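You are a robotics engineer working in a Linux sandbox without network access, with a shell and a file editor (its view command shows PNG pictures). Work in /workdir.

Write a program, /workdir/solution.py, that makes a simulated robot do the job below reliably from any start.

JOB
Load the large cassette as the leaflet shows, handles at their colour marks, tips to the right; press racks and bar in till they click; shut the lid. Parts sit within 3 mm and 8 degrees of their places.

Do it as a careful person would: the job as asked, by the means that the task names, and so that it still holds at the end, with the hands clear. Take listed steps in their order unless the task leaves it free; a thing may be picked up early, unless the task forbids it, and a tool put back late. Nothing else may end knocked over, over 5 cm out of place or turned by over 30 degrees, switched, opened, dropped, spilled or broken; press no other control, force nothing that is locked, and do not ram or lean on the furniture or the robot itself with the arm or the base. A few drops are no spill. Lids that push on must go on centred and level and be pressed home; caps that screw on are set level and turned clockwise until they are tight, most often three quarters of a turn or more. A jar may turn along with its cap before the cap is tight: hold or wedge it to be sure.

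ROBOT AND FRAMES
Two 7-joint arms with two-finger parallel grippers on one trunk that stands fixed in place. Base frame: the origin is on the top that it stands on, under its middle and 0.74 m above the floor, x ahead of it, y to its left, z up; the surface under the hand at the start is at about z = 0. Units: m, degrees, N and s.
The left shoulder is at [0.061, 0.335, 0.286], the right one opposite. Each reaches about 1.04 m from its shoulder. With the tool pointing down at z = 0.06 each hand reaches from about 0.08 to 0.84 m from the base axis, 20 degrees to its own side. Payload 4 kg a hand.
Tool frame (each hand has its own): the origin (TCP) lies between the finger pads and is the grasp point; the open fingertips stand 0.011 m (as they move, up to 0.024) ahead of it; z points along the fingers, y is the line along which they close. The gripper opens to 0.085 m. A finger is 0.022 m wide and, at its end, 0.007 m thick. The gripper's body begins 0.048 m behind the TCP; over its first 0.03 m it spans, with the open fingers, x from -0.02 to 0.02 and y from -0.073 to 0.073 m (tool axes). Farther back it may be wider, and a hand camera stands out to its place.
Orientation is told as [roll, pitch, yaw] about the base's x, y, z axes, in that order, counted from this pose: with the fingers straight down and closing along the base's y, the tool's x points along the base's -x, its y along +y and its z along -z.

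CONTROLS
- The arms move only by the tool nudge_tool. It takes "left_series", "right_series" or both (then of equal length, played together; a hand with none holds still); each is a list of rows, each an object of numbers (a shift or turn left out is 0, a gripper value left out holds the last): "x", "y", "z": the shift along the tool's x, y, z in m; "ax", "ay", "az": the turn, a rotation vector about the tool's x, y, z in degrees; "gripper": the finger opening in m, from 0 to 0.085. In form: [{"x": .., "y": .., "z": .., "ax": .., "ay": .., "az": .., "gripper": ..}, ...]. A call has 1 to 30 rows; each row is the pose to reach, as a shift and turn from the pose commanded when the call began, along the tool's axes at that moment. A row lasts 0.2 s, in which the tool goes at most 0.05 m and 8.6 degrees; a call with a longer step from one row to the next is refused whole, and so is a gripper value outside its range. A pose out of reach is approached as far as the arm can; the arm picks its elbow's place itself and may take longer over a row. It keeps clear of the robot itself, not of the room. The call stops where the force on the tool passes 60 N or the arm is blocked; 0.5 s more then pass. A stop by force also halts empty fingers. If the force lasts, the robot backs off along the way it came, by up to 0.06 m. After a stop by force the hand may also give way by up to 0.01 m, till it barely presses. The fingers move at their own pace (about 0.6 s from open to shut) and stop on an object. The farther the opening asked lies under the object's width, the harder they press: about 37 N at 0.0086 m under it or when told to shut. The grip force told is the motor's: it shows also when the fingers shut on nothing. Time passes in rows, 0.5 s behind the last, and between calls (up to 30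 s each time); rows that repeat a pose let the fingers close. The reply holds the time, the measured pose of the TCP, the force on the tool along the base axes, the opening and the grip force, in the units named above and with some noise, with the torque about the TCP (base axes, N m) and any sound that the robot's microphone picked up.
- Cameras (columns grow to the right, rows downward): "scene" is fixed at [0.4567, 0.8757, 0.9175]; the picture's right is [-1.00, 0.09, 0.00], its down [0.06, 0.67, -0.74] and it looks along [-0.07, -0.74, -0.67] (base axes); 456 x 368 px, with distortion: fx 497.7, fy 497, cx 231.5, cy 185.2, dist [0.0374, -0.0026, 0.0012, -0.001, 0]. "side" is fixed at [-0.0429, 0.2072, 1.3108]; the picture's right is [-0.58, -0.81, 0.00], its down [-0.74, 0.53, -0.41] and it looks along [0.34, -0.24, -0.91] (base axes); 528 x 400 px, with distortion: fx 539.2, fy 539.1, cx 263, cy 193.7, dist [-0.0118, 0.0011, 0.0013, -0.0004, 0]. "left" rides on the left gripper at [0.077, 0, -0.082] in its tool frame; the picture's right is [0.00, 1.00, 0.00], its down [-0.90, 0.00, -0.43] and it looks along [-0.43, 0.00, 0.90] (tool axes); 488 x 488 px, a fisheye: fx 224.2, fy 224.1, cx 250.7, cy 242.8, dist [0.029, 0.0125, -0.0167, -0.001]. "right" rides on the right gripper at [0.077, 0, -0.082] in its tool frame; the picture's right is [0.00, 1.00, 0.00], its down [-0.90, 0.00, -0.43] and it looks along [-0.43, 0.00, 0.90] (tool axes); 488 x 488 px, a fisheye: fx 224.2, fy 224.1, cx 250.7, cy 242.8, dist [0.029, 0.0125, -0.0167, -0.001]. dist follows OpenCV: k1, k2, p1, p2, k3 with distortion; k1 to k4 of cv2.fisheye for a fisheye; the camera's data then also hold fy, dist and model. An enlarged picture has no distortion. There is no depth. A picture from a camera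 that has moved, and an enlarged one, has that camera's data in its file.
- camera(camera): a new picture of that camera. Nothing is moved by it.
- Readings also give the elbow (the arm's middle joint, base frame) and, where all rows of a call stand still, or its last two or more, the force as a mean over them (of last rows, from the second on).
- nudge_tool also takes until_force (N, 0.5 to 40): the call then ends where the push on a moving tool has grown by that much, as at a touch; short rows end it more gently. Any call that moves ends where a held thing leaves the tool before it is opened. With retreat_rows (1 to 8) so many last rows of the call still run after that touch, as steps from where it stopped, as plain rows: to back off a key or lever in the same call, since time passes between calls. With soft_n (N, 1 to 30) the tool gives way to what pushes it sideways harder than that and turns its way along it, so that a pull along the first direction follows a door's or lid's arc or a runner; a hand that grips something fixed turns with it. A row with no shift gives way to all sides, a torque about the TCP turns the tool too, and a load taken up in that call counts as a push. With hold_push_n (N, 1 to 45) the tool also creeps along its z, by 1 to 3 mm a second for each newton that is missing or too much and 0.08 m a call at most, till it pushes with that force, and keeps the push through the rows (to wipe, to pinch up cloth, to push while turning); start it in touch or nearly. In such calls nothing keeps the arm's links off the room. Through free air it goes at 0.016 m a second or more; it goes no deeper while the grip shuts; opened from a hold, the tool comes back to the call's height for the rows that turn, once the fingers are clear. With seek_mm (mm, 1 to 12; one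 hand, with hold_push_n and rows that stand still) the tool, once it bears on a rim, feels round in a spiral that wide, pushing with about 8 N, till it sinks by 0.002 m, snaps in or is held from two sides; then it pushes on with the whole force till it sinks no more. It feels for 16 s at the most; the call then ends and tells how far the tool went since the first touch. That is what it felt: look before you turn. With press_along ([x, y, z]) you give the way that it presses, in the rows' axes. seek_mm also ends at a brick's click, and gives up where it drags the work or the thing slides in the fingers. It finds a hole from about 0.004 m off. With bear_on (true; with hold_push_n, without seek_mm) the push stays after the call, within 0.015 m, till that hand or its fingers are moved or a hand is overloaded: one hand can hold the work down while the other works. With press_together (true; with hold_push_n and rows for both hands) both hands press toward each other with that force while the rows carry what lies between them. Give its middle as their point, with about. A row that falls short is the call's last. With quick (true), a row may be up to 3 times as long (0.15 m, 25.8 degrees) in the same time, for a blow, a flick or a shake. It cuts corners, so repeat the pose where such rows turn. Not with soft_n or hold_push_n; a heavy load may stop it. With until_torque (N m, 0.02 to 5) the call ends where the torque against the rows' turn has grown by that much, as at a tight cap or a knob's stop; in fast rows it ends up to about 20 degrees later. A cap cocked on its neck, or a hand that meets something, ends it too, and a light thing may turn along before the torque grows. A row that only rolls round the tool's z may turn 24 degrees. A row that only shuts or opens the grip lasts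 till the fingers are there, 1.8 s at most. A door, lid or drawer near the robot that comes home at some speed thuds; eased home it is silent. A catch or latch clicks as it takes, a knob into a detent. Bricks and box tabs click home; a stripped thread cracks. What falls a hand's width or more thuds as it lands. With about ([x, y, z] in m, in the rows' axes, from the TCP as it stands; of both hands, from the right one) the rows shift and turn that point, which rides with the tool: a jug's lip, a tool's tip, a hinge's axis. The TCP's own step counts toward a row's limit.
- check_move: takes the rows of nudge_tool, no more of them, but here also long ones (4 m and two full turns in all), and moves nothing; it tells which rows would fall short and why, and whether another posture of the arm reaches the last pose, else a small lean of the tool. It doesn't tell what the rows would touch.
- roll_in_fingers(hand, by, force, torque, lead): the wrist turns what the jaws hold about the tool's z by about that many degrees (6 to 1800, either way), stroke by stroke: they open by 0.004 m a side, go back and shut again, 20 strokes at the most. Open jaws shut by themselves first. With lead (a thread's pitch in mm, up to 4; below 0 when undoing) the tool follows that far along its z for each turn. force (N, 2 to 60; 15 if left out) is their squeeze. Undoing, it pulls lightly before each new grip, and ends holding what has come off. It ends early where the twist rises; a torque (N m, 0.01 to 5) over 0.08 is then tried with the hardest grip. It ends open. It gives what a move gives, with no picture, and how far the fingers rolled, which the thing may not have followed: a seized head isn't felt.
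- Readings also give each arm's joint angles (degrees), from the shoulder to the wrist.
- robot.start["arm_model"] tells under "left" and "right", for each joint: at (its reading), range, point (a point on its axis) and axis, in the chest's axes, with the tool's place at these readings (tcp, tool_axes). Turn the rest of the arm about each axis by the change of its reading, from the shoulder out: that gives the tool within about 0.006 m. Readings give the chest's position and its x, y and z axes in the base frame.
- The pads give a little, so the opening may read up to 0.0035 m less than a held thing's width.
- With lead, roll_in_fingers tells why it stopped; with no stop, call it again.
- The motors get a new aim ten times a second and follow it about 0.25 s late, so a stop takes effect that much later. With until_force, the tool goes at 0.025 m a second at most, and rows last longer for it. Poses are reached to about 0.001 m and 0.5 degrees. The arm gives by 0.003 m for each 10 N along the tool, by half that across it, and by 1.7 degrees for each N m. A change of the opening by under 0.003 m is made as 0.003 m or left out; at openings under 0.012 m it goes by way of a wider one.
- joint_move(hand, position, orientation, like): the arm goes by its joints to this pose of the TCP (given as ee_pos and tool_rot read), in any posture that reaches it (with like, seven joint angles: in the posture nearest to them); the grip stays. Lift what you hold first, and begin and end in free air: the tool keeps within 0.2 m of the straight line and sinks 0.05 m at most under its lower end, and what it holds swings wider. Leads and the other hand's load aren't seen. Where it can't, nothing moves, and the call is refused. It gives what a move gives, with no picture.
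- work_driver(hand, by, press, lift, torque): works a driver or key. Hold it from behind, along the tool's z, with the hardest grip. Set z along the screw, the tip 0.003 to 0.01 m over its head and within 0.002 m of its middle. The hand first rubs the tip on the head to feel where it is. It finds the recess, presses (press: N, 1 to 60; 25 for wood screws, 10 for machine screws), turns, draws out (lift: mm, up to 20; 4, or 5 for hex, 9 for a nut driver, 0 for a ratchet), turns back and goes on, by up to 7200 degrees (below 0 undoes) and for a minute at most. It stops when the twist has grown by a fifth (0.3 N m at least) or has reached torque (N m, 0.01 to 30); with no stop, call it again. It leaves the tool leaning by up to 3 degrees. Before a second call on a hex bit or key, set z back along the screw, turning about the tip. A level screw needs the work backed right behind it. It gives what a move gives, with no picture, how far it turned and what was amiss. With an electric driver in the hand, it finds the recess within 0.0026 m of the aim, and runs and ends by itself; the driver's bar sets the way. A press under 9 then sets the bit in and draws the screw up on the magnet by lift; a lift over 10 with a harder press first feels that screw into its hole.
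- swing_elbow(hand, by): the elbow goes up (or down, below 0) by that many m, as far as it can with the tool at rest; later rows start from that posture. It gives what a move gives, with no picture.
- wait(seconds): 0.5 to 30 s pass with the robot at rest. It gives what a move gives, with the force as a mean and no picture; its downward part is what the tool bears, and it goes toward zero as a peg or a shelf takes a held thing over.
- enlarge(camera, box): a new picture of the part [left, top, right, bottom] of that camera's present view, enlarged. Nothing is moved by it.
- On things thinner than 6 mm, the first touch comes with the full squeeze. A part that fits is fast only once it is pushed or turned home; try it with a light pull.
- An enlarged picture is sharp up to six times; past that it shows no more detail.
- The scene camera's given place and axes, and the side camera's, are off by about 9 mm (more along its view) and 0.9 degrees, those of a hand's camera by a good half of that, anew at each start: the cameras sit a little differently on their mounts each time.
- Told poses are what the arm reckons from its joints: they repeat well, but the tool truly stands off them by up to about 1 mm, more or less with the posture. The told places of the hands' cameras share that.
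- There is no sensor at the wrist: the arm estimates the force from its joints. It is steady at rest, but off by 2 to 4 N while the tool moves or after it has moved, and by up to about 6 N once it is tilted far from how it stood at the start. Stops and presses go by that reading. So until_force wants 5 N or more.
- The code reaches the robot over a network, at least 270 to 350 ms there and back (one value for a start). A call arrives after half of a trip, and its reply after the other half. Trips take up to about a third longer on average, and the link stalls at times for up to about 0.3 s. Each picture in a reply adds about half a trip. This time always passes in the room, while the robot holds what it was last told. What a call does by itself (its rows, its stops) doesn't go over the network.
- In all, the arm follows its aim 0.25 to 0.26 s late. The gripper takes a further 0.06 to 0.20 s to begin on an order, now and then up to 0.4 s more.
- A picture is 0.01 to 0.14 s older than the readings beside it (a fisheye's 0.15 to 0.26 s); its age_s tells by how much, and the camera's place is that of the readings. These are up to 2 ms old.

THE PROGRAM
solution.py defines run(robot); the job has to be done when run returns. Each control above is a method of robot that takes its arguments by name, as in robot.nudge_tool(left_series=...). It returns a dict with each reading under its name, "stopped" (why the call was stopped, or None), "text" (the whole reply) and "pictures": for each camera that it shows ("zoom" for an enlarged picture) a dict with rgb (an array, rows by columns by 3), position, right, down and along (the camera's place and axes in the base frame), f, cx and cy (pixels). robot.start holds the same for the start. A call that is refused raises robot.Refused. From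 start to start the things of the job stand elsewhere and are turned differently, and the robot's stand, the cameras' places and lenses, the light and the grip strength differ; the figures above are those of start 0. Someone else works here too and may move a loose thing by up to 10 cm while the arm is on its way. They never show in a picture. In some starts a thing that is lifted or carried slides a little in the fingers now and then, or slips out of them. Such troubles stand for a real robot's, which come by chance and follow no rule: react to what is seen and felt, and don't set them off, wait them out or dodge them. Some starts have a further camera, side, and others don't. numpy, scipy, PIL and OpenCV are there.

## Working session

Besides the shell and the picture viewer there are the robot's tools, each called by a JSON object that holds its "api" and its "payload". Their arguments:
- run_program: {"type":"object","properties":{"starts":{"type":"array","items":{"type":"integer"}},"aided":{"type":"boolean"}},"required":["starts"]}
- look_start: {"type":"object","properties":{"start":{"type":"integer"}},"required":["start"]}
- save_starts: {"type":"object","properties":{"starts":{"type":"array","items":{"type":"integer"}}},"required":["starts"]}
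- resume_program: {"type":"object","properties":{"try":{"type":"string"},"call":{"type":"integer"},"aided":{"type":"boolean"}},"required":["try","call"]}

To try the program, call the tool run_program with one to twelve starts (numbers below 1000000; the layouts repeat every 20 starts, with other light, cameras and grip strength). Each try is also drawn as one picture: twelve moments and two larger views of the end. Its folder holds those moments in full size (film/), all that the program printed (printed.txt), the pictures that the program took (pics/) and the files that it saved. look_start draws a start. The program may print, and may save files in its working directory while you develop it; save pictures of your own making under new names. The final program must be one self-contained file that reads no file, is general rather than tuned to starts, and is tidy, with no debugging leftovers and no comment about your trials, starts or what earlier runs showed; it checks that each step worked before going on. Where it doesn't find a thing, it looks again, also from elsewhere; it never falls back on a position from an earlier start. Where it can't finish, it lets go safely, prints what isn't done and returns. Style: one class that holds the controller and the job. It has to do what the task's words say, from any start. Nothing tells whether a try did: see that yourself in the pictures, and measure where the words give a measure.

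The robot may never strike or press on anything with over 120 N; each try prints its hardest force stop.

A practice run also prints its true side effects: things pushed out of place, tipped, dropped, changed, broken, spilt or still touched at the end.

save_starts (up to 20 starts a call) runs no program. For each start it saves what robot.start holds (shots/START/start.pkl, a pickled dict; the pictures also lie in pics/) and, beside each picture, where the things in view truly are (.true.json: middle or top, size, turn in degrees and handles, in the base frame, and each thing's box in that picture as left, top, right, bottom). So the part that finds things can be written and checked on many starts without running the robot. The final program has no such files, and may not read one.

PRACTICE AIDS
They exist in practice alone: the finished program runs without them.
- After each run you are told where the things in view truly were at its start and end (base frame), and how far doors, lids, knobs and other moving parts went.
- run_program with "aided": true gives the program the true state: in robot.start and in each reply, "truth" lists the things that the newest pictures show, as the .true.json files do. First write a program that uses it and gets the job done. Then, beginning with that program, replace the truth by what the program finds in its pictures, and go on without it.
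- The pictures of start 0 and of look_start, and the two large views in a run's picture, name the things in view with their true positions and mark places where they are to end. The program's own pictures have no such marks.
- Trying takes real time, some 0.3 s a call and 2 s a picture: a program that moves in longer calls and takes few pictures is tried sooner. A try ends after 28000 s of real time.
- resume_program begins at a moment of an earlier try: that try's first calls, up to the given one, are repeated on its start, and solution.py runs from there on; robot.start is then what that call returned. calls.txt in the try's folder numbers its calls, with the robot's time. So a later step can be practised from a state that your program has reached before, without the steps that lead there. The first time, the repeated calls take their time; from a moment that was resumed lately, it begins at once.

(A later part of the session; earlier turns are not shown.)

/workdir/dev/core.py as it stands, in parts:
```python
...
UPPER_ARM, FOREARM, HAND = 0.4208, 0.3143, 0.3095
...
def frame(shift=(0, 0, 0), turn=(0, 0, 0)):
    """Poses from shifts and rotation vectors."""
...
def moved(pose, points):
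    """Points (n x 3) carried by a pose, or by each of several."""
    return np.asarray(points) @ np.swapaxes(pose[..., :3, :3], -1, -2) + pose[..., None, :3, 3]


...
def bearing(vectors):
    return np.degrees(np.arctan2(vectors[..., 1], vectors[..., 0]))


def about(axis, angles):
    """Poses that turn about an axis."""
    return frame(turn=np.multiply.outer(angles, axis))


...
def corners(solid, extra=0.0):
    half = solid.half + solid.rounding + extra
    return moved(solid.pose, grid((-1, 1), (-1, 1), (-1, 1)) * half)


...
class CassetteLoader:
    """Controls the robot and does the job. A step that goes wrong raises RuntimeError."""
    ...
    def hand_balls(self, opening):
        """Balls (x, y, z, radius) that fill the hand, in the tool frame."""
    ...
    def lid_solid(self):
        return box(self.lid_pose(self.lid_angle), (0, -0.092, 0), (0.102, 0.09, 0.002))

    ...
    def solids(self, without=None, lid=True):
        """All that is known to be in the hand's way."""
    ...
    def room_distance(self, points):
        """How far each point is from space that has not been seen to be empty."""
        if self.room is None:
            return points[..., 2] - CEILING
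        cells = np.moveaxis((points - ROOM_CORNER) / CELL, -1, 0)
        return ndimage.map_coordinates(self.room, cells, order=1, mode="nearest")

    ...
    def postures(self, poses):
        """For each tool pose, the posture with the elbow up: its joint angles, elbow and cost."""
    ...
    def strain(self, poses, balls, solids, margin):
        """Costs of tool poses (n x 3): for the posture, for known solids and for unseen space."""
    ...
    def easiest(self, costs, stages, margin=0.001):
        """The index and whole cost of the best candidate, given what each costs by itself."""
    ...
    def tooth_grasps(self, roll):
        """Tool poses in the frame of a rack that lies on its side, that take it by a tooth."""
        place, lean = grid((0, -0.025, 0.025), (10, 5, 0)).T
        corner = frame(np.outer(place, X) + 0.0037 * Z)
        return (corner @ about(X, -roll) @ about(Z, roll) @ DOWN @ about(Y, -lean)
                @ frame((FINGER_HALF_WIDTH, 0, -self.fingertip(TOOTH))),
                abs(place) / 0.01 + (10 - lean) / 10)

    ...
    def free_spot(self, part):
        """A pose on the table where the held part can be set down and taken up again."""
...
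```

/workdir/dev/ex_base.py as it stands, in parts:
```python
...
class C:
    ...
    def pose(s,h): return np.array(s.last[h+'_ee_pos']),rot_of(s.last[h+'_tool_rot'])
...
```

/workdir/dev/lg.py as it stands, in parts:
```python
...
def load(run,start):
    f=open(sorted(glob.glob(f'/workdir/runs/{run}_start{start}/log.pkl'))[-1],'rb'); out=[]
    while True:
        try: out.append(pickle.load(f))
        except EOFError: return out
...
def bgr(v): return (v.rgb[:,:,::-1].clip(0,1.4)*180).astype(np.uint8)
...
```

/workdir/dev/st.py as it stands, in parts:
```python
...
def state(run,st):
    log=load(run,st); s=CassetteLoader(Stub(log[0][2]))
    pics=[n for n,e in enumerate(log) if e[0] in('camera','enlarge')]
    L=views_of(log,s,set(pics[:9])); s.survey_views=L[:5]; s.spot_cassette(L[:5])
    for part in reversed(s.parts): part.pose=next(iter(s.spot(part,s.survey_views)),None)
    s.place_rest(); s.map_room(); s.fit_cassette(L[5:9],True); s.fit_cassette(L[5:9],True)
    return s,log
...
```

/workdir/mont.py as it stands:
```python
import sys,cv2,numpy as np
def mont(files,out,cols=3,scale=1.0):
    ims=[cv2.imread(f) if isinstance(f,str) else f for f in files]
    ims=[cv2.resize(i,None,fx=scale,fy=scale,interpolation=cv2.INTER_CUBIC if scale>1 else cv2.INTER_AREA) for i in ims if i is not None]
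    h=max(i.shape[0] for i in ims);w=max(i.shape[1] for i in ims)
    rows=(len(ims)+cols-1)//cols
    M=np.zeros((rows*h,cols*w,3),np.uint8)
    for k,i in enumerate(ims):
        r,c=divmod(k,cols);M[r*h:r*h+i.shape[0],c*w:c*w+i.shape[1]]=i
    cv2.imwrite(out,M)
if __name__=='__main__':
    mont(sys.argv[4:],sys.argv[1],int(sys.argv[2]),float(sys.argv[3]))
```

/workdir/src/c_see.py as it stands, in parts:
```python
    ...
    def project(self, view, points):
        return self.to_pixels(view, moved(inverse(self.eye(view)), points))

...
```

```bash
cd /workdir; cat src/d_find.py; cat dev/t_job.py; cat dev/rec.py; cat dev/st.py; cat dev/ed.py; ls; ls dev
```

```text
    # ------------------------------------------------------------------ looking round

    def survey(self):
        """Look over all the table from above; note the cassette, the parts and the free room."""
        self.survey_views = []
        for x, y in SURVEY_SPOTS:
            self.go_see(grid((x - 0.27, x, x + 0.27), (y - 0.12, y + 0.12), [0]), 0.48)
            self.survey_views.append(self.look())
        if not self.spot_cassette(self.survey_views):
            raise RuntimeError("the cassette is not to be seen")
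        for part in reversed(self.parts):
            for pose in self.spot(part, self.survey_views)[:1] if part.pose is None else ():
                # Its height is uncertain from afar, and it is safer to take it too high.
                pose[2, 3] = max(pose[2, 3], HANDLE_Z if part.shape is HANDLE else RACK.half[2])
                part.pose = pose
        self.place_rest()
        self.map_room()

    def place_rest(self):
        """Take the instrument rest to lie under the six handles, if they lie side by side."""
        poses = np.array([part.pose for part in self.instruments
                          if part.pose is not None and part.seat is None])
        if len(poses) == 6:
            along = np.linalg.svd(poses[:, :2, 0])[2][0]
            middle = poses[:, :3, 3].mean(0)
            if length(poses[:, :3, 3] - middle).max() < 0.11:
                self.rest = frame(middle * (1, 1, 0), bearing(along) * Z)

    def map_room(self):
        """Space is empty where a ray has passed on its way to the table or to a low, known thing."""
        cells = ROOM_CORNER + CELL * np.indices(ROOM_CELLS).reshape(3, -1).T
        empty = (cells[:, 2] > CEILING) | (self.distance(cells, [self.lid_solid()]) < 0.04)
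        for view in self.survey_views:
            known = self.cover(view, self.loose_solids(), 0.02)
            bare = cv2.blur(((view.table | known) & ~view.blind).astype(np.float32), (9, 9)) > 0.5
            empty |= lookup(~grown(~bare | view.blind, 6), self.project(view, cells))
        empty = np.maximum.accumulate(empty.reshape(ROOM_CELLS), axis=2)
        self.room = CELL * (ndimage.distance_transform_edt(empty)
                            - (ndimage.distance_transform_edt(~empty) - 1).clip(0))

    def tray_points(self):
        return moved(self.cassette, grid((-0.1, 0, 0.1), (-0.088, 0, 0.088), [FLOOR]))

    def calibrate(self):
        """Learn how the camera sits on the hand from views of the cassette from all sides."""
        facing = bearing(self.cassette[:3, 3] - SHOULDER) + 180
        twists = np.array([-100, 0, 100]) * np.copysign(1, -self.twist(self.tool))
        views = []
        for twist, aside in zip(twists, (-0.04, 0.04, 0)):
            above = moved(self.cassette, [(aside, -0.01, 0.28)])[0]
            self.travel(frame(above, (facing + twist) * Z) @ DOWN @ frame(-0.03 * X))
            views.append(self.look(self.tray_points()))
        self.go_see(self.tray_points(), 0.22)
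        views.append(self.look(self.tray_points()))
        self.fit_cassette(views, calibrate=True)
        if self.fit_cassette(views, calibrate=True) < 0.7:
            self.mount_error = np.eye(4)
            raise RuntimeError("the views of the cassette do not agree")

    def track_cassette(self, views, distrust=0 * X):
        """Follow the cassette, and what lies in it, in views; False if it isn't about there.

        Half of a small shift along the direction distrust is put down to the views' slant.
        """
        before = self.cassette
        if self.fit_cassette(views) < 0.55:
            self.cassette = before
            return False
        shift = (self.cassette - before)[:3, 3] @ distrust
        if abs(shift) < 0.005:
            self.cassette = frame(-0.5 * shift * distrust) @ self.cassette
        self.carry_contents(before)
        return True

    def carry_contents(self, before):
        for part in self.parts:
            if part.seat is not None and part.pose is not None:
                part.pose = self.cassette @ inverse(before) @ part.pose

    def find_cassette(self):
        """Get two close views of the cassette, searching for it if it has been moved."""
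        for attempt in range(4):
            views = []
            for _ in range(2):
                self.go_see(self.tray_points(), 0.22 + 0.03 * attempt, views)
                views.append(self.look(self.tray_points()))
            if self.track_cassette(views):
                return views
            before = self.cassette
            self.go_see(self.tray_points(), 0.4)
            if not self.spot_cassette([self.look()]):
                self.survey()
            self.carry_contents(before)
        raise RuntimeError("the cassette is not to be made out")

    @staticmethod
    def points_round(part, margin):
        reach = part.shape.half[0] + margin + (0.02 if part.shape is HANDLE else 0)
        level = frame(part.pose[:3, 3], bearing(part.pose[:3, 0]) * Z)
        return moved(level, grid(np.linspace(-reach, reach, 5), (-margin, margin), [0]))

    def inspect(self, part):
        """Look closely at where a part is thought to be; False if it is not about there."""
        views = []
        for search in (True, False):
            self.go_see(self.points_round(part, 0.012), 0.22, views)
            if self.in_tray(part):
                views.append(self.look(self.points_round(part, 0.02)))
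                self.track_cassette(views)
            else:
                views.append(self.look(self.points_round(part, 0.07)))
            if not self.measure(part, views, search):
                return False
        if part.shape is HANDLE and part.seat is None:
            self.find_tip(part, views)
            for other in self.instruments:
                if other is not part and other.pose is not None and not self.in_tray(other):
                    self.measure(other, views, least_share=0.75)
            self.place_rest()
        return True

    def in_tray(self, part):
        """Whether a part lies in the cassette or on it."""
        return (part.pose is not None
                and (abs(inverse(self.cassette) @ part.pose)[:2, 3] < (0.102, 0.09)).all())

    def find(self, part):
        """Measure a part's pose: where it was, else round about there, else anywhere."""
        searches = [self.survey_views, None]
        if part.pose is not None:
            if self.inspect(part):
                return
            self.go_see(self.points_round(part, 0.1), 0.36)
            searches[0] = [self.look()]
        for views in searches:
            if views is None:
                self.survey()
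            for part.pose in self.spot(part, views or self.survey_views):
                if self.inspect(part):
                    return
        part.pose = part.seat = None
        raise RuntimeError(f"the {part.name} is not to be seen")


def _fmt(v):
    if isinstance(v, np.ndarray) and v.shape == (4, 4):
        return 'P(%.4f %.4f %.4f y%.1f p%.1f r%.1f)' % (*v[:3, 3], bearing(v[:3, 0]), np.degrees(np.arcsin(v[2, 0].clip(-1, 1))), roll_of(v))
    if isinstance(v, SimpleNamespace):
        if hasattr(v, 'name'): return v.name + ' ' + _fmt(v.pose)
        if hasattr(v, 'squeeze'): return 'plan c=%.1f seat=%s roll=%s g=%s' % (v.cost, _fmt(v.seat), v.roll, _fmt(v.grasp))
        return '.'
    if isinstance(v, (tuple, list)): return '[' + ' '.join(_fmt(x) for x in v[:4]) + ']'
    if isinstance(v, (float, np.floating)): return '%.4f' % v
    if isinstance(v, np.ndarray): return '~'
    return str(v)
def _wrap(name):
    f = getattr(CassetteLoader, name)
    def g(self, *a, **k):
        if name in ('advance', 'review', 'pick', 'insert', 'set_aside', 'shut_lid', 'survey', 'swing_lid', 'press_on', 'slide_along', 'find_cassette', 'find'): _tr('>>', name, _fmt(a[:1]))
        try: r = f(self, *a, **k)
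        except RuntimeError as e:
            _tr('  !!', name, e); raise
        if name in ('measure', 'plan', 'fit_cassette', 'check_grasp', 'seat_error', 'free_spot', 'find_lid', 'spot'):
            ex = _fmt(self.cassette) if name == 'fit_cassette' else 'in tool ' + _fmt(DOWN @ inverse(self.grasp)) if name == 'check_grasp' else self.lid_angle if name == 'find_lid' else ''
            if name == 'seat_error': ex = [np.round(offset(self.cassette @ t, a[0].pose) * (1e3, 1e3, 1e3, 1, 1, 1), 1).tolist() for t in self.seats(a[0]) if length(offset(self.cassette @ t, a[0].pose)[:3]) < 0.02 and abs(offset(self.cassette @ t, a[0].pose)[5]) < 60]
            _tr('  ', name, _fmt(a[0]) if a and hasattr(a[0], 'name') else '', '->', _fmt(r), ex, 'ov=%.2f/%.2f' % self._ov if name in ('measure', 'check_grasp', 'find_lid') else '')
        if name == 'fit': self._ov = r[1:]
        return r
    setattr(CassetteLoader, name, g)
for _n in ('advance', 'review', 'pick', 'insert', 'set_aside', 'shut_lid', 'survey', 'swing_lid', 'press_on', 'slide_along', 'find_cassette', 'find', 'measure', 'plan', 'fit_cassette', 'check_grasp', 'seat_error', 'free_spot', 'find_lid', 'fit', 'spot'): _wrap(_n)


_back=CassetteLoader.back_off
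def _back_off(self):
    t=_tb.format_exc()
    if 'RuntimeError' not in t: _tr(t); print(t[-400:])
    _back(self)
CassetteLoader.back_off=_back_off


def run(robot):
    s = CassetteLoader(_Rec(robot))
    s.do_job()
    print('t=%.0f picks=%s' % (s.reading['time_s'], ''.join(str(min(len(p.tried_grasps), 9)) for p in s.parts)))


import pickle as _pk, time as _time, traceback as _tb
_tf = open('trace.txt', 'w')
_print = print
def _tr(*a): _print(*a, file=_tf, flush=True)
class _Rec:
    def __init__(s, robot):
        s._r = robot; s.start = robot.start; s.Refused = robot.Refused; s.n = 0
        s._f = open('log.pkl', 'wb'); _pk.dump(('start', {}, robot.start), s._f); s._f.flush()
    def __getattr__(s, name):
        def call(**kw):
            s.n += 1
            try:
                rep = getattr(s._r, name)(**kw)
            except s.Refused as e:
                _tr('#%d REFUSED %s %s' % (s.n, name, e)); _pk.dump((name, kw, str(e)), s._f); s._f.flush(); raise
            _pk.dump((name, kw, rep), s._f); s._f.flush()
            if 'right_ee_pos' in rep:
                extra = [l for l in rep['text'].split('\n') if not l.startswith(('left_', 'right_', 'chest', 'time_s', 'left joints', 'right joints', 'stops so far'))]
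                _tr('#%d %s t=%.0f' % (s.n, name[:5], rep['time_s']), list(rep['right_ee_pos']), list(rep['right_tool_rot']), 'F', list(rep['right_ft_force']), 'g', rep['right_grip_width'], 'q', [round(v) for v in rep['right_joint angles']], ' | '.join(extra))
            else:
                _tr('#%d %s' % (s.n, name), kw.get('box', ''))
            return rep
        return call
# helper: state after survey + calibration from a log
from lg import *
def state(run,st):
    log=load(run,st); s=CassetteLoader(Stub(log[0][2]))
    pics=[n for n,e in enumerate(log) if e[0] in('camera','enlarge')]
    L=views_of(log,s,set(pics[:9])); s.survey_views=L[:5]; s.spot_cassette(L[:5])
    for part in reversed(s.parts): part.pose=next(iter(s.spot(part,s.survey_views)),None)
    s.place_rest(); s.map_room(); s.fit_cassette(L[5:9],True); s.fit_cassette(L[5:9],True)
    return s,log
def P(x,y,z,yaw,roll=0): return frame((x,y,z),yaw*Z)@about(X,roll)
def sub(path, old, new, count=1):
    s=open(path).read()
    assert s.count(old)>=1, (path, old)
    if count==1: assert s.count(old)==1, (path, old, s.count(old))
    open(path,'w').write(s.replace(old,new))
def cut(path, start, end, new):
    s=open(path).read(); assert s.count(start)==1,(path,start,s.count(start)); a=s.index(start); b=s.index(end,a) if end else len(s)
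    open(path,'w').write(s[:a]+new+s[b:])
B,C,D,E_,F,G,A=['/workdir/src/'+n for n in('b_arm.py','c_see.py','d_find.py','e_plan.py','f_do.py','g_job.py','a_head.py')]
__pycache__
dev
mont.py
pics
runs
shots
show_truth.py
solution.py
src
start0
v
bf.sh
cal0.py
cal1.py
cal2.py
col.py
core.py
ds.py
ds_015_3.pkl
ds_015_4.pkl
ds_015_5.pkl
ds_015_6.pkl
ds_015_7.pkl
ds_015_9.pkl
dv.py
e.py
e1.py
e2.py
e3.py
ed.py
ev.sh
ex_base.py
fin.py
geo.py
leaf.py
lg.py
meas.py
mk.sh
mv.py
pe.py
pk.py
pv.py
rec.py
sh.sh
src_010
src_015
src_016
st.py
t.py
t0.py
t1.py
t10.py
t11.py
t12.py
t13.py
t14.py
t15.py
t16.py
t17.py
t18.py
t19.py
t2.py
t20.py
t21.py
t22.py
t23.py
t24.py
t25.py
t26.py
t27.py
t3.py
t4.py
t5.py
t6.py
t7.py
t8.py
t9.py
t_elbow.py
t_final.py
t_job.py
t_survey.py
tk.py
tr.sh
x0.npy
x1.npy
x2.npy
```

```bash
cd /workdir/dev; cat ev.sh sh.sh bf.sh; cat t27.py; cat lg.py; cat fin.py; cat tk.py; ./bf.sh 019 76 'leant' 14 | cut -c1-260
```

```text
#!/bin/bash
# ev.sh RUN START [from] [n] : events
grep -n -E ">> (advance|insert|set_a|press|slide|survey|swing)|!! (pick|insert|set_aside|find|shut_lid|review|press_on|slide_along) |seat_error.*-> (inf \[\[|-?0.0(0[2-9]|1))|  plan |heard" /workdir/runs/$1_start$2/trace.txt | sed -E -e 's/ instrument//' -e 's/plan ([a-z ]*) P\([^)]*\) -> plan/plan/' -e 's/seat_error ([a-z ]*) P\([^)]*\) -> [^ ]*/off \1/' -e 's/#([0-9]*) .*(heard.*)/#\1 \2/' -e 's/0\.([0-9]{3})[0-9]/.\1/g' -e 's/([0-9])\.[0-9]([ )])/\1\2/g' -e 's/seat=P\(([^ ]*) [^ ]* [^ ]* (y[^ ]*) [^ ]* (r[^)]*)\)/seat \1 \2 \3/' -e 's/ +/ /g' -e 's/, /,/g' | awk -F: -v a=${3:-0} '$1>=a' | head -${4:-60} | cut -c1-130
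#!/bin/bash
# sh.sh RUN START from to : compact trace lines
sed -n "$3,$4p" /workdir/runs/$1_start$2/trace.txt | grep -v "enlarge\|camera" | sed -e 's/q \[[^]]*\]//' -e 's/instrument//' -e 's/stopped in row \([0-9]*\) (right hand): \(.\{0,30\}\)[^|]*/STOP\1 \2/' -e 's/right hand out of reach[^|]*/oor/' -e 's/, /,/g' -e 's/ nudge//' | cut -c1-${5:-150}
#!/bin/bash
# bf.sh RUN START pattern [before] [nth] : lines before a setback
n=$(grep -n -E "!! (pick|insert|set_aside|find|shut_lid|review|press_on|slide_along|survey) .*$3" /workdir/runs/$1_start$2/trace.txt | sed -n "${5:-1}p" | cut -d: -f1)
sed -n "$((n-${4:-8})),${n}p" /workdir/runs/$1_start$2/trace.txt | grep -v "enlarge\|seat_err\|>> " | sed -E -e 's/, /,/g' -e 's/ nudge//' -e 's/ t=[0-9]+//' -e 's/ instrument//' -e 's/; the commanded.*//' -e 's/right hand out of reach,approached as far as the arm can/oor/' -e 's/ +/ /g' | cut -c1-${6:-200}
from lg import *
import re
for d in sorted(glob.glob('/workdir/runs/0*_start*/log.pkl')):
    run,st=re.search(r'(\d+)_start(\d+)',d).groups()
    if run<sys.argv[1]: continue
    Q=[]
    for l in open(d.replace('log.pkl','trace.txt')):
        m=re.match(r'#(\d+) .* q (\[[^]]*\])',l)
        if m and int(m[1])>4: Q.append([int(m[1])]+eval(m[2]))
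    Q=np.array(Q); sw=sum('swing t' in l for l in open(d.replace('log.pkl','trace.txt')))
    print(run,st,'q1',Q[:,1].min(),Q[:,1].max(),'q2min',Q[:,2].min(),'q3',Q[:,3].min(),Q[:,3].max(),'n>100:',(abs(Q[:,3])>100).sum(),'swings',sw)
import pickle,glob,sys,time
from core import *
np.set_printoptions(precision=4,suppress=True,linewidth=200)
sys.path.insert(0,'/workdir')
from mont import mont
def load(run,start):
    f=open(sorted(glob.glob(f'/workdir/runs/{run}_start{start}/log.pkl'))[-1],'rb'); out=[]
    while True:
        try: out.append(pickle.load(f))
        except EOFError: return out
class Stub:
    def __init__(s,start): s.start=start
def views_of(log,s,pick=None):
    """develop all pictures; returns list of (call, view)"""
    out=[]
    for n,(name,kw,rep) in enumerate(log):
        if isinstance(rep,str): continue
        if 'right_ee_pos' in rep: s.reading=rep
        if name in('camera','enlarge') and (pick is None or n in pick):
            v=s.develop(list(rep['pictures'].values())[0]); v.truth=rep.get('truth'); v.n=n; v.reading=s.reading; out.append(v)
    return out
def truths(log):
    T={}
    for name,kw,rep in log:
        for x in (rep.get('truth') or []) if not isinstance(rep,str) else []: T[(x['name'],tuple(x['centre']))]=x
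    return list(T.values())
def bgr(v): return (v.rgb[:,:,::-1].clip(0,1.4)*180).astype(np.uint8)
COL=dict(red=(0,0,255),orange=(0,140,255),yellow=(0,255,255),green=(0,200,0),teal=(200,200,0),blue=(255,50,0),purple=(255,0,200),black=(0,0,0))
def labels(v):
    im=np.full(v.rgb.shape,160,np.uint8); im[v.table]=(225,255,225)
    for k,m in v.masks.items(): im[m]=COL[k]
    im[v.blind]=im[v.blind]//2+np.array([60,30,60],np.uint8)
    return im
# fin.py RUN START... : final axial offsets from the last truth that shows the open tray (aided)
from lg import *
for st in sys.argv[2:]:
    log=load(sys.argv[1],st); R={}
    for name,kw,rep in log:
        if isinstance(rep,str): continue
        T=rep.get('truth') or []; c=[t for t in T if t['name']=='large steel cassette']
        if not c: continue
        F=frame((*c[0]['centre'][:2],0),c[0]['yaw']*Z)
        for t in T:
            col=t['name'].split()[0]
            if col in HANDLE_COLOURS and max(t.get('size',[0]))>0.15 and min(t['size'])<0.02:
                R.setdefault(col,[]).append(moved(inverse(F),[t['centre']])[0,0]*1000-{'blue':6.5,'black':5.5}.get(col,2))
    print(st,{k:round(float(np.mean(v[-6:])),1) for k,v in R.items()})
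# tk.py RUN START from to word : truth of things (compact, only changes)
from lg import *
log=load(sys.argv[1],sys.argv[2]); a,b=int(sys.argv[3]),int(sys.argv[4]); word=sys.argv[5]
last=set(); cas=None
for n,(name,kw,rep) in enumerate(log):
    if isinstance(rep,str): continue
    T=rep.get('truth') or []
    for t in T:
        if t['name'].startswith('large steel') and 'cassette' in t['name'] and t['size'][0]>0.2 and t['size'][2]>0.03: cas=frame((*t['centre'][:2],0),t['yaw']*Z)
    if not a<=n<=b: continue
    now=set()
    for t in T:
        if word in t['name']:
            key=(t['name'],tuple(t['centre']),t['yaw'],t['tilt']); now.add(key)
            if key not in last: print(n,t['name'][:18],t['centre'],t['yaw'],t['tilt'],'cas',None if cas is None else np.round(moved(inverse(cas),[t['centre']])[0]*1000,1))
    last|=nowsed: invalid option -- '1'
Usage: sed [OPTION]... {script-only-if-no-other-script} [input-file]...

  -n, --quiet, --silent
                 suppress automatic printing of pattern space
      --debug
                 annotate program execution
  -e script, --expression=script
                 add the script to the commands to be executed
  -f script-file, --file=script-file
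                 add the contents of script-file to the commands to be executed
  --follow-symlinks
                 follow symlinks when processing in place
  -i[SUFFIX], --in-place[=SUFFIX]
                 edit files in place (makes backup if SUFFIX supplied)
  -l N, --line-length=N
                 specify the desired line-wrap length for the 'l' command
  --posix
                 disable all GNU extensions.
  -E, -r, --regexp-extended
                 use extended regular expressions in the script
                 (for portability use POSIX -E).
  -s, --separate
                 consider files as separate rather than as a single,
                 continuous long stream.
      --sandbox
                 operate in sandbox mode (disable e/r/w commands).
  -u, --unbuffered
                 load minimal amounts of data from the input files and flush
                 the output buffers more often
  -z, --null-data
                 separate lines by NUL characters
      --help     display this help and exit
      --version  output version information and exit

If no -e, --expression, -f, or --file option is given, then the first
non-option argument is taken as the sed script to interpret.  All
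remaining arguments are names of input files; if no input files are
specified, then the standard input is read.

GNU sed home page: <https://www.gnu.org/software/sed/>.
General help using GNU software: <https://www.gnu.org/gethelp/>.
```

```bash
cd /workdir; ls runs | tail -30; ls runs/019* | head -30; du -sh runs; df -h . | tail -1
```

```text
016_start12
016_start13
016_start4
016_start6
017_start14
017_start15
017_start16
017_start17
017_start18
017_start19
018_start20
018_start21
018_start22
018_start28
018_start35
018_start38
018_start44
018_start46
019_start63
019_start65
019_start67
019_start69
019_start70
019_start71
019_start72
019_start73
019_start74
019_start76
019_start77
019_start79
runs/019_start63:
calls.txt
film
film.png
log.pkl
pics
printed.txt
solution.py
trace.txt

runs/019_start65:
calls.txt
film
film.png
log.pkl
pics
printed.txt
solution.py
trace.txt

runs/019_start67:
calls.txt
film
film.png
log.pkl
pics
printed.txt
solution.py
trace.txt

4.6G	runs
/dev/vda        252G  6.6G   75G   9% /
```

```bash
cd /workdir/runs/019_start76; n=$(grep -n leant trace.txt | head -1 | cut -d: -f1); sed -n "$((n-16)),$((n+8))p" trace.txt | cut -c1-330; grep -c leant ../0*/trace.txt | grep -v ":0"
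```

```text
#34 nudge t=82 [0.3003, -0.2084, 0.0307] [-0.3, 0.2, -91.7] F [0.6, -1.4, 0.1] g 0.0144 q [16, 31, -13, 139, 32, 13, 30] 
#35 nudge t=84 [0.2984, -0.2086, 0.0818] [0.3, -0.1, -91.7] F [1.0, -1.4, -2.5] g 0.0144 q [7, 22, -25, 136, 23, 25, 36] 
#36 enlarge [85, 58, 415, 388]
   check_grasp  -> . in tool P(0.0147 -0.0004 -0.0233 y-89.9 p-0.1 r93.0) ov=0.90/0.71
>> set_aside []
   free_spot first rack P(0.2976 -0.2233 0.0577 y178.3 p-0.5 r92.9) -> P(0.6500 -0.1400 0.0102 y150.0 p0.0 r18.0)  
#37 nudge t=89 [0.483, -0.2738, 0.0853] [10.0, 31.8, -101.4] F [4.9, -1.8, -1.5] g 0.0144 q [-50, 46, -50, 123, 10, 13, 79] 
#38 swing t=93 [0.4828, -0.2739, 0.0853] [10.1, 31.8, -101.3] F [2.4, -0.4, -1.3] g 0.0144 q [-21, 34, -8, 124, -68, 30, 153] right hand out of reach, approached as far as the arm can: row 1
#39 nudge t=97 [0.6405, -0.1567, 0.0912] [0.3, 75.2, -119.8] F [4.5, -2.4, -1.2] g 0.0144 q [-28, 67, -25, 105, -97, 51, 173] 
#40 swing t=99 [0.6407, -0.1568, 0.0908] [0.1, 75.2, -119.8] F [3.4, -0.4, -2.6] g 0.0144 q [-10, 63, 2, 105, -106, 73, 168] right hand out of reach, approached as far as the arm can: row 1
#41 enlarge [85, 58, 415, 388]
   check_grasp  -> . in tool P(0.0148 -0.0004 -0.0237 y-89.9 p-0.2 r93.2) ov=0.92/0.71
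#42 nudge t=101 [0.6409, -0.1567, 0.0457] [0.1, 75.2, -119.8] F [2.7, -2.5, -1.1] g 0.0144 q [-10, 69, 2, 102, -107, 74, 171] 
#43 nudge t=103 [0.6407, -0.1567, 0.0306] [-1.3, 75.5, -121.1] F [4.8, -1.6, -0.2] g 0.0144 q [-10, 71, 2, 101, -107, 75, 172] 
#44 nudge t=104 [0.6407, -0.1567, 0.0306] [-1.3, 75.5, -121.1] F [4.6, -1.6, -0.4] g 0.0184 q [-10, 71, 2, 101, -107, 75, 172] 
#45 nudge t=106 [0.6308, -0.1736, 0.0354] [-1.3, 75.5, -121.1] F [4.6, 0.4, -0.6] g 0.0184 q [-12, 71, 3, 103, -105, 76, 172] 
#46 nudge t=107 [0.6156, -0.193, 0.0441] [-1.8, 75.7, -121.2] F [5.0, -2.1, -2.3] g 0.0184 q [-14, 70, 4, 105, -102, 78, 173] the right wrist leant on something, up to 14 N
>> advance [first rack P(0.6500 -0.1400 0.0088 y150.0 p0.0 r0.0)]
>> find [first rack P(0.6500 -0.1400 0.0088 y150.0 p0.0 r0.0)]
#47 nudge t=108 [0.6135, -0.1963, 0.0436] [-1.3, 73.9, -120.2] F [3.3, -3.9, -1.2] g 0.0184 q [-14, 68, 5, 105, -101, 77, 172] the right wrist leant on something, up to 39 N | stopped in row 2 (right hand): the arm was blocked; the commanded pose is now the measured one
  !! find stopped in row 2 (right hand): the arm was blocked; the commanded pose is now the measured one
  !! advance stopped in row 2 (right hand): the arm was blocked; the commanded pose is now the measured one
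#48 nudge t=110 [0.598, -0.1941, 0.0566] [-2.6, 75.1, -119.2] F [4.1, -3.0, -1.0] g 0.0184 q [-15, 67, 5, 106, -98, 78, 172] the right wrist leant on something, up to 62 N | hardest press of base, trunk or arm so far: 57 N | stopped in row 4 (right hand): the arm was blocked (hand on something outside); the commanded pose is now
>> review []
>> find_cassette []
../014_start9/trace.txt:6
../019_start76/trace.txt:4
```

```bash
cd /workdir/runs/019_start76; n=$(grep -n leant trace.txt | head -1 | cut -d: -f1); sed -n "$((n+6)),$((n+14))p" trace.txt | cut -c1-420; grep leant ../014_start9/trace.txt | cut -c1-250; cd /workdir/dev; cat > t28.py <<'E'
from st import *
s,log=state('019',76)
seen={}
for name,kw,rep in log[:60]:
    if isinstance(rep,str): continue
    for t in rep.get('truth') or []: seen.setdefault(t['name'],t)
for k,t in seen.items(): print(k,t['centre'],t['size'],t['yaw'])
for n in (43,45,46,47,48):
    s.reading=log[n][2]; T=s.tool
    w=T[:3,3]-HAND*T[:3,2]
    print(n,'wrist',w,'x',T[:3,0],'cam',moved(T,[(0.077,0,-0.095)])[0],'elbow',s.reading['right_elbow'])
print(s.cassette[:3,3],bearing(s.cassette[:3,0]))
print(corners(s.lid_solid()))
E
python t28.py
```

```text
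#48 nudge t=110 [0.598, -0.1941, 0.0566] [-2.6, 75.1, -119.2] F [4.1, -3.0, -1.0] g 0.0184 q [-15, 67, 5, 106, -98, 78, 172] the right wrist leant on something, up to 62 N | hardest press of base, trunk or arm so far: 57 N | stopped in row 4 (right hand): the arm was blocked (hand on something outside); the commanded pose is now the measured one
>> review []
>> find_cassette []
#49 nudge t=114 [0.5132, -0.2352, 0.249] [-22.4, 55.1, -143.5] F [6.1, 0.4, -1.2] g 0.0184 q [-12, 25, 14, 120, -75, 68, 126] the right wrist leant on something, up to 9 N | hardest press of base, trunk or arm so far: 57 N
#50 nudge t=117 [0.4348, -0.2157, 0.2506] [-14.9, 14.1, -164.7] F [2.4, -0.8, -1.2] g 0.0184 q [19, 8, 18, 114, -26, 52, 31] hardest press of base, trunk or arm so far: 57 N
#51 nudge t=120 [0.2771, -0.0919, 0.1876] [0.1, -0.2, -179.9] F [1.9, -0.4, 0.3] g 0.0184 q [52, 11, 6, 119, -2, 50, -45] hardest press of base, trunk or arm so far: 57 N
#52 enlarge [152, 44, 353, 245]
#53 nudge t=123 [0.4063, -0.1593, 0.2534] [-0.5, 0.2, -119.8] F [1.4, -1.2, -0.9] g 0.0184 q [31, 14, 7, 101, -2, 66, 37] hardest press of base, trunk or arm so far: 57 N
#54 enlarge [106, 74, 299, 268]
#110 nudge t=209 [0.5652, -0.4946, 0.103] [-15.0, 48.2, -122.9] F [0.5, 1.6, 1.2] g 0.0143 q [120, -64, 144, 72, -14, 72, 107] the right forearm leant on something, up to 55 N | stopped in row 9 (right hand): the arm was blocked; the commanded pose i
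#111 nudge t=210 [0.5645, -0.4957, 0.1536] [-14.8, 48.0, -122.8] F [1.0, 0.3, 1.5] g 0.0143 q [119, -59, 143, 72, -15, 76, 104] the right forearm leant on something, up to 8 N
#112 nudge t=212 [0.5761, -0.5012, 0.1741] [-15.5, 48.3, -123.1] F [0.2, 2.0, 2.0] g 0.0143 q [120, -60, 142, 67, -15, 80, 101] the right forearm leant on something, up to 28 N | stopped in row 3 (right hand): the arm was blocked (forearm on somethin
#113 nudge t=216 [0.6136, -0.4724, 0.2483] [0.9, 20.9, -100.6] F [0.7, 1.5, 1.6] g 0.0143 q [137, -44, 146, 62, 2, 81, 96] the right forearm leant on something, up to 22 N
#127 nudge t=241 [0.6364, -0.4885, 0.0475] [0.2, 62.7, -104.7] F [1.1, 2.2, 2.9] g 0.0184 q [127, -80, 149, 51, -25, 82, 124] the right forearm leant on something, up to 32 N | stopped in row 2 (right hand): the arm was blocked (forearm on something 
#128 nudge t=242 [0.6317, -0.4918, 0.0541] [-1.1, 63.4, -104.8] F [0.6, 2.3, 3.6] g 0.0184 q [127, -81, 148, 50, -24, 85, 123] the right forearm leant on something, up to 34 N | stopped in row 4 (right hand): the arm was blocked (forearm on something
large steel cassette [0.354, -0.093, 0.018] [0.204, 0.18, 0.035] -91.0
blue mirror [0.299, 0.155, 0.019] [0.163, 0.018, 0.01] -86.0
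yellow probe [0.362, 0.164, 0.019] [0.154, 0.012, 0.01] -86.0
red scaler [0.203, 0.152, 0.019] [0.154, 0.012, 0.01] -86.0
green plugger [0.331, 0.161, 0.019] [0.154, 0.012, 0.01] -86.0
purple burnisher [0.235, 0.155, 0.019] [0.154, 0.012, 0.01] -86.0
black spatula [0.267, 0.153, 0.019] [0.161, 0.01, 0.01] -86.0
notched rack [0.299, -0.223, 0.006] [0.012, 0.156, 0.018] -92.0
orange holding bar [0.143, -0.15, 0.005] [0.014, 0.172, 0.01] -149.0Traceback (most recent call last):
  File "/workdir/dev/t28.py", line 7, in <module>
    for k,t in seen.items(): print(k,t['centre'],t['size'],t['yaw'])
                                                 ~^^^^^^^^
KeyError: 'size'
```

```bash
cd /workdir/dev; sed -i "s/t\['size'\],t\['yaw'\])/t.get('size'),t.get('yaw'))/; s/^for k,t in seen.items(): print/for k,t in list(seen.items())[9:]: print/" t28.py; python t28.py; python - <<'E'
import pickle
from lg import *
log=load('019',76)
m=log[0][2]['arm_model']['right']
for k,v in m.items(): print(k, v if k!='joints' else '')
for j in m.get('joints',[]): print(j)
E
```

```text
large cassette lid [0.482, -0.096, 0.125] None None
leaflet [0.67, 0.163, 0.133] [0.42, 0.193, 0.265] -90.0
instrument rest [0.281, 0.172, 0.01] [0.13, 0.196, 0.02] -86.0
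red waste tray [0.28, 0.36, 0.014] [0.12, 0.12, 0.028] -90.0
green trap lid [0.29, 0.55, 0.107] [0.088, 0.088, 0.043] -90.0
suction trap [0.29, 0.55, 0.049] [0.17, 0.14, 0.098] -90.0
mouth prop [0.35, -0.65, 0.129] [0.034, 0.026, 0.018] 110.0
ultraviolet cabinet door [0.433, -0.724, 0.237] None None
ultraviolet cabinet [0.55, -0.75, 0.235] [0.36, 0.22, 0.23] -90.0
cheek retractor [0.364, -0.85, 0.128] [0.104, 0.087, 0.016] 90.0
ultraviolet cabinet power switch [0.429, -0.893, 0.225] None None
clogged strainer [0.26, 0.715, 0.04] [0.06, 0.06, 0.079] -90.0
43 wrist [ 0.492  -0.4168  0.1081] x [0.1293 0.2144 0.9681] cam [ 0.605  -0.22    0.1289] elbow [0.4521, -0.4071, 0.4199]
45 wrist [ 0.4821 -0.4337  0.1129] x [0.1293 0.2144 0.9681] cam [ 0.5951 -0.2369  0.1337] elbow [0.4472, -0.4181, 0.425]
46 wrist [ 0.4686 -0.4544  0.1205] x [0.128  0.2113 0.969 ] cam [ 0.5803 -0.257   0.1422] elbow [0.4411, -0.433, 0.4331]
47 wrist [ 0.47   -0.4568  0.1294] x [0.1395 0.2397 0.9608] cam [ 0.5802 -0.2578  0.1439] elbow [0.438, -0.4298, 0.4409]
48 wrist [ 0.4645 -0.4618  0.1361] x [0.1254 0.2245 0.9664] cam [ 0.5667 -0.259   0.1554] elbow [0.4339, -0.435, 0.4478]
[ 0.3549 -0.0926  0.    ] -91.2648960784657
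[[ 0.5155  0.0059  0.2065]
 [ 0.5192  0.0058  0.205 ]
 [ 0.4481  0.0074  0.0396]
 [ 0.4518  0.0073  0.0381]
 [ 0.511  -0.1981  0.2065]
 [ 0.5147 -0.1981  0.205 ]
 [ 0.4436 -0.1966  0.0396]
 [ 0.4473 -0.1966  0.0381]]
at [-10.32, 18.71, -45.32, 91.77, 13.65, 75.22, 142.84]
range [[-175.0, 175.0], [-126.0, 126.0], [-175.0, 175.0], [2.0, 145.0], [-175.0, 175.0], [-117.0, 117.0], [-175.0, 175.0]]
point [[0.06, -0.33, -0.1283], [0.059, -0.3353, 0.0], [0.1243, -0.3537, 0.1993], [0.1873, -0.3606, 0.4], [0.3449, -0.2341, 0.3484], [0.4266, -0.1724, 0.3214], [0.4265, -0.1722, 0.1539]]
axis [[0.0, 0.0, 1.0], [0.1792, 0.9838, 0.0], [-0.3156, 0.0575, -0.9471], [-0.5366, 0.8124, 0.2281], [-0.7724, -0.5817, 0.2548], [-0.6016, 0.7988, -0.0001], [-0.0003, -0.0001, 1.0]]
slides [False, False, False, False, False, False, False]
tcp [0.4266, -0.1722, 0.0119]
tool_axes [[-1.0, 0.0032, -0.0003], [0.0032, 1.0, 0.0001], [0.0003, 0.0001, -1.0]]
```

```bash
cd /workdir/runs/019_start76; ls film pics | head -40; cat calls.txt | sed -n 44,50p | cut -c1-150
```

```text
film:
00_0s.png
01_30s.png
02_58s.png
03_89s.png
04_117s.png
05_148s.png
06_190s.png
07_242s.png
08_300s.png
09_392s.png
10_486s.png
11_584s.png

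pics:
000_left.json
000_left.png
000_right.json
000_right.png
000_scene.json
000_scene.png
000_side.json
000_side.png
007_right.json
007_right.png
010_right.json
010_right.png
012_right.json
012_right.png
015_right.json
015_right.png
019_right.json
019_right.png
023_zoom.json
023_zoom.png
026_zoom.json
026_zoom.png
029_zoom.json
029_zoom.png
033_zoom.json
44 104.3 s nudge_tool
45 106.0 s nudge_tool
46 107.2 s nudge_tool
47 108.4 s nudge_tool
48 110.1 s nudge_tool
49 113.9 s nudge_tool
50 117.0 s nudge_tool
```

View /workdir/runs/019_start76/film/03_89s.png

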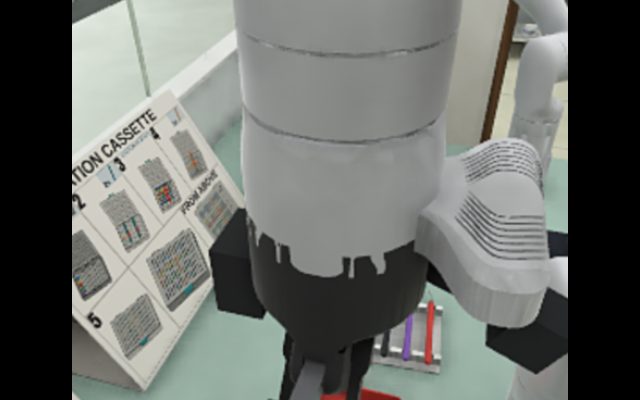

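View /workdir/runs/019_start76/film/04_117s.png

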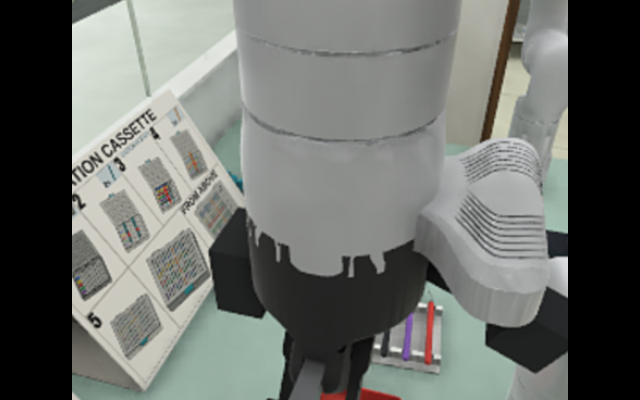

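```bash
cd /workdir/dev; cat > t28.py <<'E'
from st import *
s,log=state('019',76)
for n in (43,45,46,47,48):
    s.reading=log[n][2]; T=s.tool
    w=T[:3,3]-HAND*T[:3,2]
    b=s.hand_balls(0.018)[-11:-5]
    print(n,'wrist',w,'room',s.room_distance(moved(T,b[:,:3])), s.strain(T[None],s.hand_balls(0.018),s.solids(),0.001))
for z in (0.0,0.06,0.12,0.18):
    print(z,s.room_distance(np.array([(0.47,y,z) for y in np.arange(-0.4,-0.7,-0.03)])))
ims=[]
s.reading=log[47][2]; T=s.tool
for v in s.survey_views[3:5]:
    im=bgr(v).copy()
    for z,c in ((0,(0,0,255)),(0.12,(255,0,0))):
        for y in np.arange(-0.4,-0.7,-0.05):
            for x in (0.37,0.47,0.57):
                p=s.project(v,np.array([(x,y,z)]))[0]; cv2.circle(im,tuple(p.astype(int)),3,c,-1)
    ims.append(cv2.resize(im,(700,700)))
cv2.imwrite('../v/a.png',np.hstack(ims))
E
python t28.py
```

```text
43 wrist [ 0.492  -0.4168  0.1081] room [0.1804 0.1552 0.1306 0.1063 0.0832 0.0632] [[3.8355 0.     0.    ]]
45 wrist [ 0.4821 -0.4337  0.1129] room [0.1635 0.1387 0.1142 0.0903 0.0692 0.0523] [[3.8808 0.     1.1139]]
46 wrist [ 0.4686 -0.4544  0.1205] room [0.1438 0.1192 0.0951 0.0737 0.0557 0.0455] [[3.9453 0.     2.9855]]
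47 wrist [ 0.47   -0.4568  0.1294] room [0.1414 0.117  0.0947 0.0745 0.0583 0.0495] [[3.7121 0.     1.8039]]
48 wrist [ 0.4645 -0.4618  0.1361] room [0.1404 0.1168 0.0944 0.075  0.0597 0.0533] [[3.6816 0.     0.8767]]
0.0 [ 0.08    0.05    0.02   -0.01   -0.0269 -0.0408 -0.0247 -0.0041 -0.0083 -0.0078]
0.06 [ 0.08    0.05    0.02    0.01   -0.     -0.0283 -0.02    0.01   -0.      0.0029]
0.12 [ 0.0894  0.0643  0.0447  0.0321  0.02   -0.01   -0.02    0.01   -0.      0.0029]
0.18 [ 0.1208  0.0977  0.0761  0.0491  0.02   -0.01   -0.02    0.01   -0.      0.0029]
```

View /workdir/v/a.png

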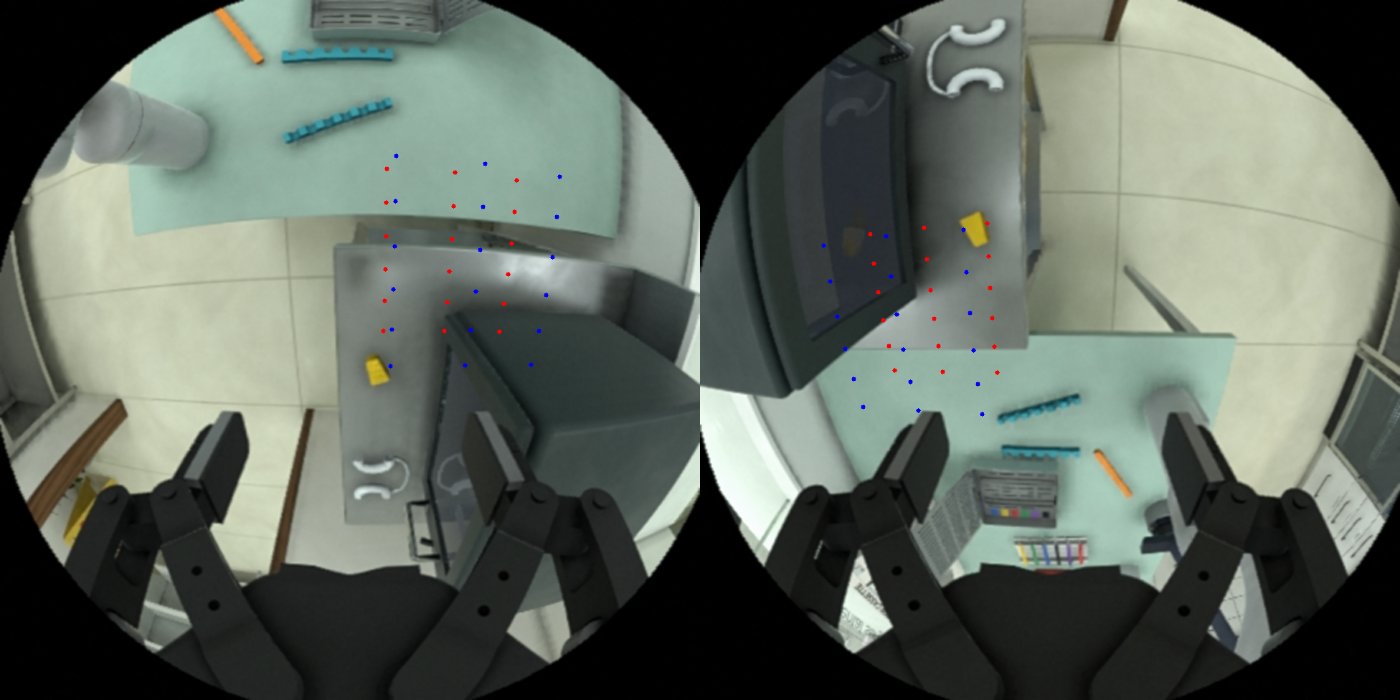

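```bash
cd /workdir/dev; cat > t29.py <<'E'
from st import *
import re
# cost of best free spot for standing a rack up, with bigger wrist
def run1(run,st):
    s,log=state(run,st)
    s.reading=log[30][2] if 'right_ee_pos' in log[30][2] else log[31][2]
    part=s.racks[0]; out=[]
    base=CassetteLoader.hand_balls
    for roll in (90,):
      for R in (0.048,0.06,0.07):
        def hb(o,R=R):
            b=base(s,o); return np.r_[b,[(0,0,-HAND,R)]]
        s.hand_balls=hb
        part.pose=frame((*part.pose[:2,3],0.006),bearing(part.pose[:3,0])*Z)@about(X,roll)
        g,c=s.tooth_grasps(roll); s.grasp=g[0]; s.held=part
        part.plan=SimpleNamespace(roll=roll/5,opening=0.018,then=None)
        rec={}
        oe=s.easiest
        def e(c,stg,m=0.001):
            r=CassetteLoader.easiest(s,c,stg,m); rec['r']=r; rec['stg']=[(p[r[0]:r[0]+1],b,so) for p,b,so in stg]; return r
        s.easiest=e
        sp=s.free_spot(part); del s.easiest
        T=rec['stg'][1][0][0]; w=T[:3,3]-HAND*T[:3,2]
        out.append('R%.0f c%.1f (%.2f %.2f y%.0f) p%.1f room %.0f'%(R*1e3,rec['r'][1],*sp[:2,3],bearing(sp[:3,0]),max(s.postures(p)[2][0] for p,_,_ in rec['stg']),1e3*s.room_distance(w[None])[0]))
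    print(run,st,' | '.join(out),flush=True)
for d in sorted(glob.glob('/workdir/runs/01[89]_start*/log.pkl')):
    run1(*re.search(r'(\d+)_start(\d+)',d).groups())
E
time python t29.py
```

```text
018 20 R48 c0.6 (0.58 -0.14 y-165) p0.0 room 68 | R60 c0.7 (0.62 -0.14 y180) p0.1 room 73 | R70 c1.4 (0.62 -0.42 y15) p0.9 room 88
018 21 R48 c5.1 (0.16 -0.07 y-90) p3.8 room 92 | R60 c5.3 (0.16 -0.07 y-105) p3.8 room 174 | R70 c6.1 (0.23 -0.10 y-135) p5.2 room 175
018 22 R48 c2.1 (0.58 -0.31 y30) p1.6 room 69 | R60 c2.7 (0.44 -0.07 y-150) p0.9 room 75 | R70 c2.9 (0.55 -0.31 y30) p2.5 room 85
018 28 R48 c1.2 (0.51 -0.10 y-150) p0.2 room 80 | R60 c1.2 (0.51 -0.10 y-150) p0.2 room 80 | R70 c1.3 (0.44 -0.14 y-135) p0.9 room 99
018 35 R48 c2.5 (0.62 -0.14 y165) p0.9 room 60 | R60 c3.5 (0.58 -0.14 y165) p1.8 room 68 | R70 c4.2 (0.62 -0.10 y165) p1.0 room 85
018 38 R48 c3.3 (0.16 0.21 y-120) p0.4 room 65 | R60 c3.3 (0.44 -0.42 y0) p2.9 room 125 | R70 c3.6 (0.44 -0.42 y0) p2.9 room 125
018 44 R48 c0.9 (0.62 -0.66 y120) p0.0 room 84 | R60 c0.9 (0.62 -0.66 y120) p0.0 room 84 | R70 c0.9 (0.62 -0.66 y120) p0.0 room 84
018 46 R48 c1.3 (0.62 -0.17 y180) p0.1 room 84 | R60 c1.3 (0.62 -0.17 y180) p0.1 room 84 | R70 c1.9 (0.58 -0.28 y30) p1.2 room 136
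019 63 R48 c1.7 (0.69 -0.52 y120) p0.6 room 84 | R60 c1.7 (0.69 -0.52 y120) p0.6 room 84 | R70 c1.7 (0.69 -0.52 y120) p0.6 room 84
019 65 R48 c1.9 (0.16 0.18 y-105) p0.2 room 71 | R60 c2.7 (0.16 0.21 y-105) p0.0 room 71 | R70 c3.7 (0.16 0.18 y-135) p2.5 room 181
019 67 R48 c1.5 (0.65 -0.31 y30) p0.5 room 71 | R60 c1.5 (0.65 -0.35 y30) p0.7 room 96 | R70 c1.5 (0.65 -0.35 y30) p0.7 room 96
019 69 R48 c1.9 (0.65 -0.59 y0) p0.9 room 89 | R60 c1.9 (0.65 -0.59 y0) p0.9 room 89 | R70 c1.9 (0.65 -0.59 y0) p0.9 room 89
019 70 R48 c1.4 (0.65 -0.07 y60) p0.2 room 205 | R60 c1.4 (0.65 -0.07 y60) p0.2 room 205 | R70 c1.4 (0.65 -0.07 y60) p0.2 room 205
019 71 R48 c1.1 (0.65 -0.31 y30) p0.5 room 84 | R60 c1.1 (0.65 -0.31 y30) p0.5 room 84 | R70 c1.2 (0.65 -0.21 y45) p0.6 room 129
019 72 R48 c1.1 (0.48 0.21 y90) p0.2 room 105 | R60 c1.1 (0.48 0.21 y90) p0.2 room 105 | R70 c1.2 (0.48 0.18 y90) p0.3 room 136
019 73 R48 c1.1 (0.65 -0.31 y30) p0.5 room 73 | R60 c1.1 (0.65 -0.31 y30) p0.5 room 73 | R70 c1.2 (0.65 -0.35 y30) p0.7 room 104
019 74 R48 c3.6 (0.55 -0.35 y15) p1.9 room 66 | R60 c4.2 (0.62 -0.31 y30) p0.9 room 75 | R70 c7.1 (0.34 -0.31 y-60) p5.5 room 110
019 76 R48 c1.1 (0.48 0.21 y90) p0.2 room 97 | R60 c1.1 (0.48 0.21 y90) p0.2 room 97 | R70 c1.1 (0.48 0.18 y90) p0.3 room 130
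019 77 R48 c1.6 (0.65 -0.35 y30) p0.7 room 90 | R60 c1.6 (0.65 -0.35 y30) p0.7 room 90 | R70 c1.6 (0.65 -0.35 y30) p0.7 room 90
019 79 R48 c4.2 (0.30 -0.56 y-75) p2.2 room 151 | R60 c4.2 (0.30 -0.56 y-75) p2.2 room 151 | R70 c4.2 (0.30 -0.56 y-75) p2.2 room 151
real	1m52.599s
user	1m55.493s
sys	0m1.973s
```

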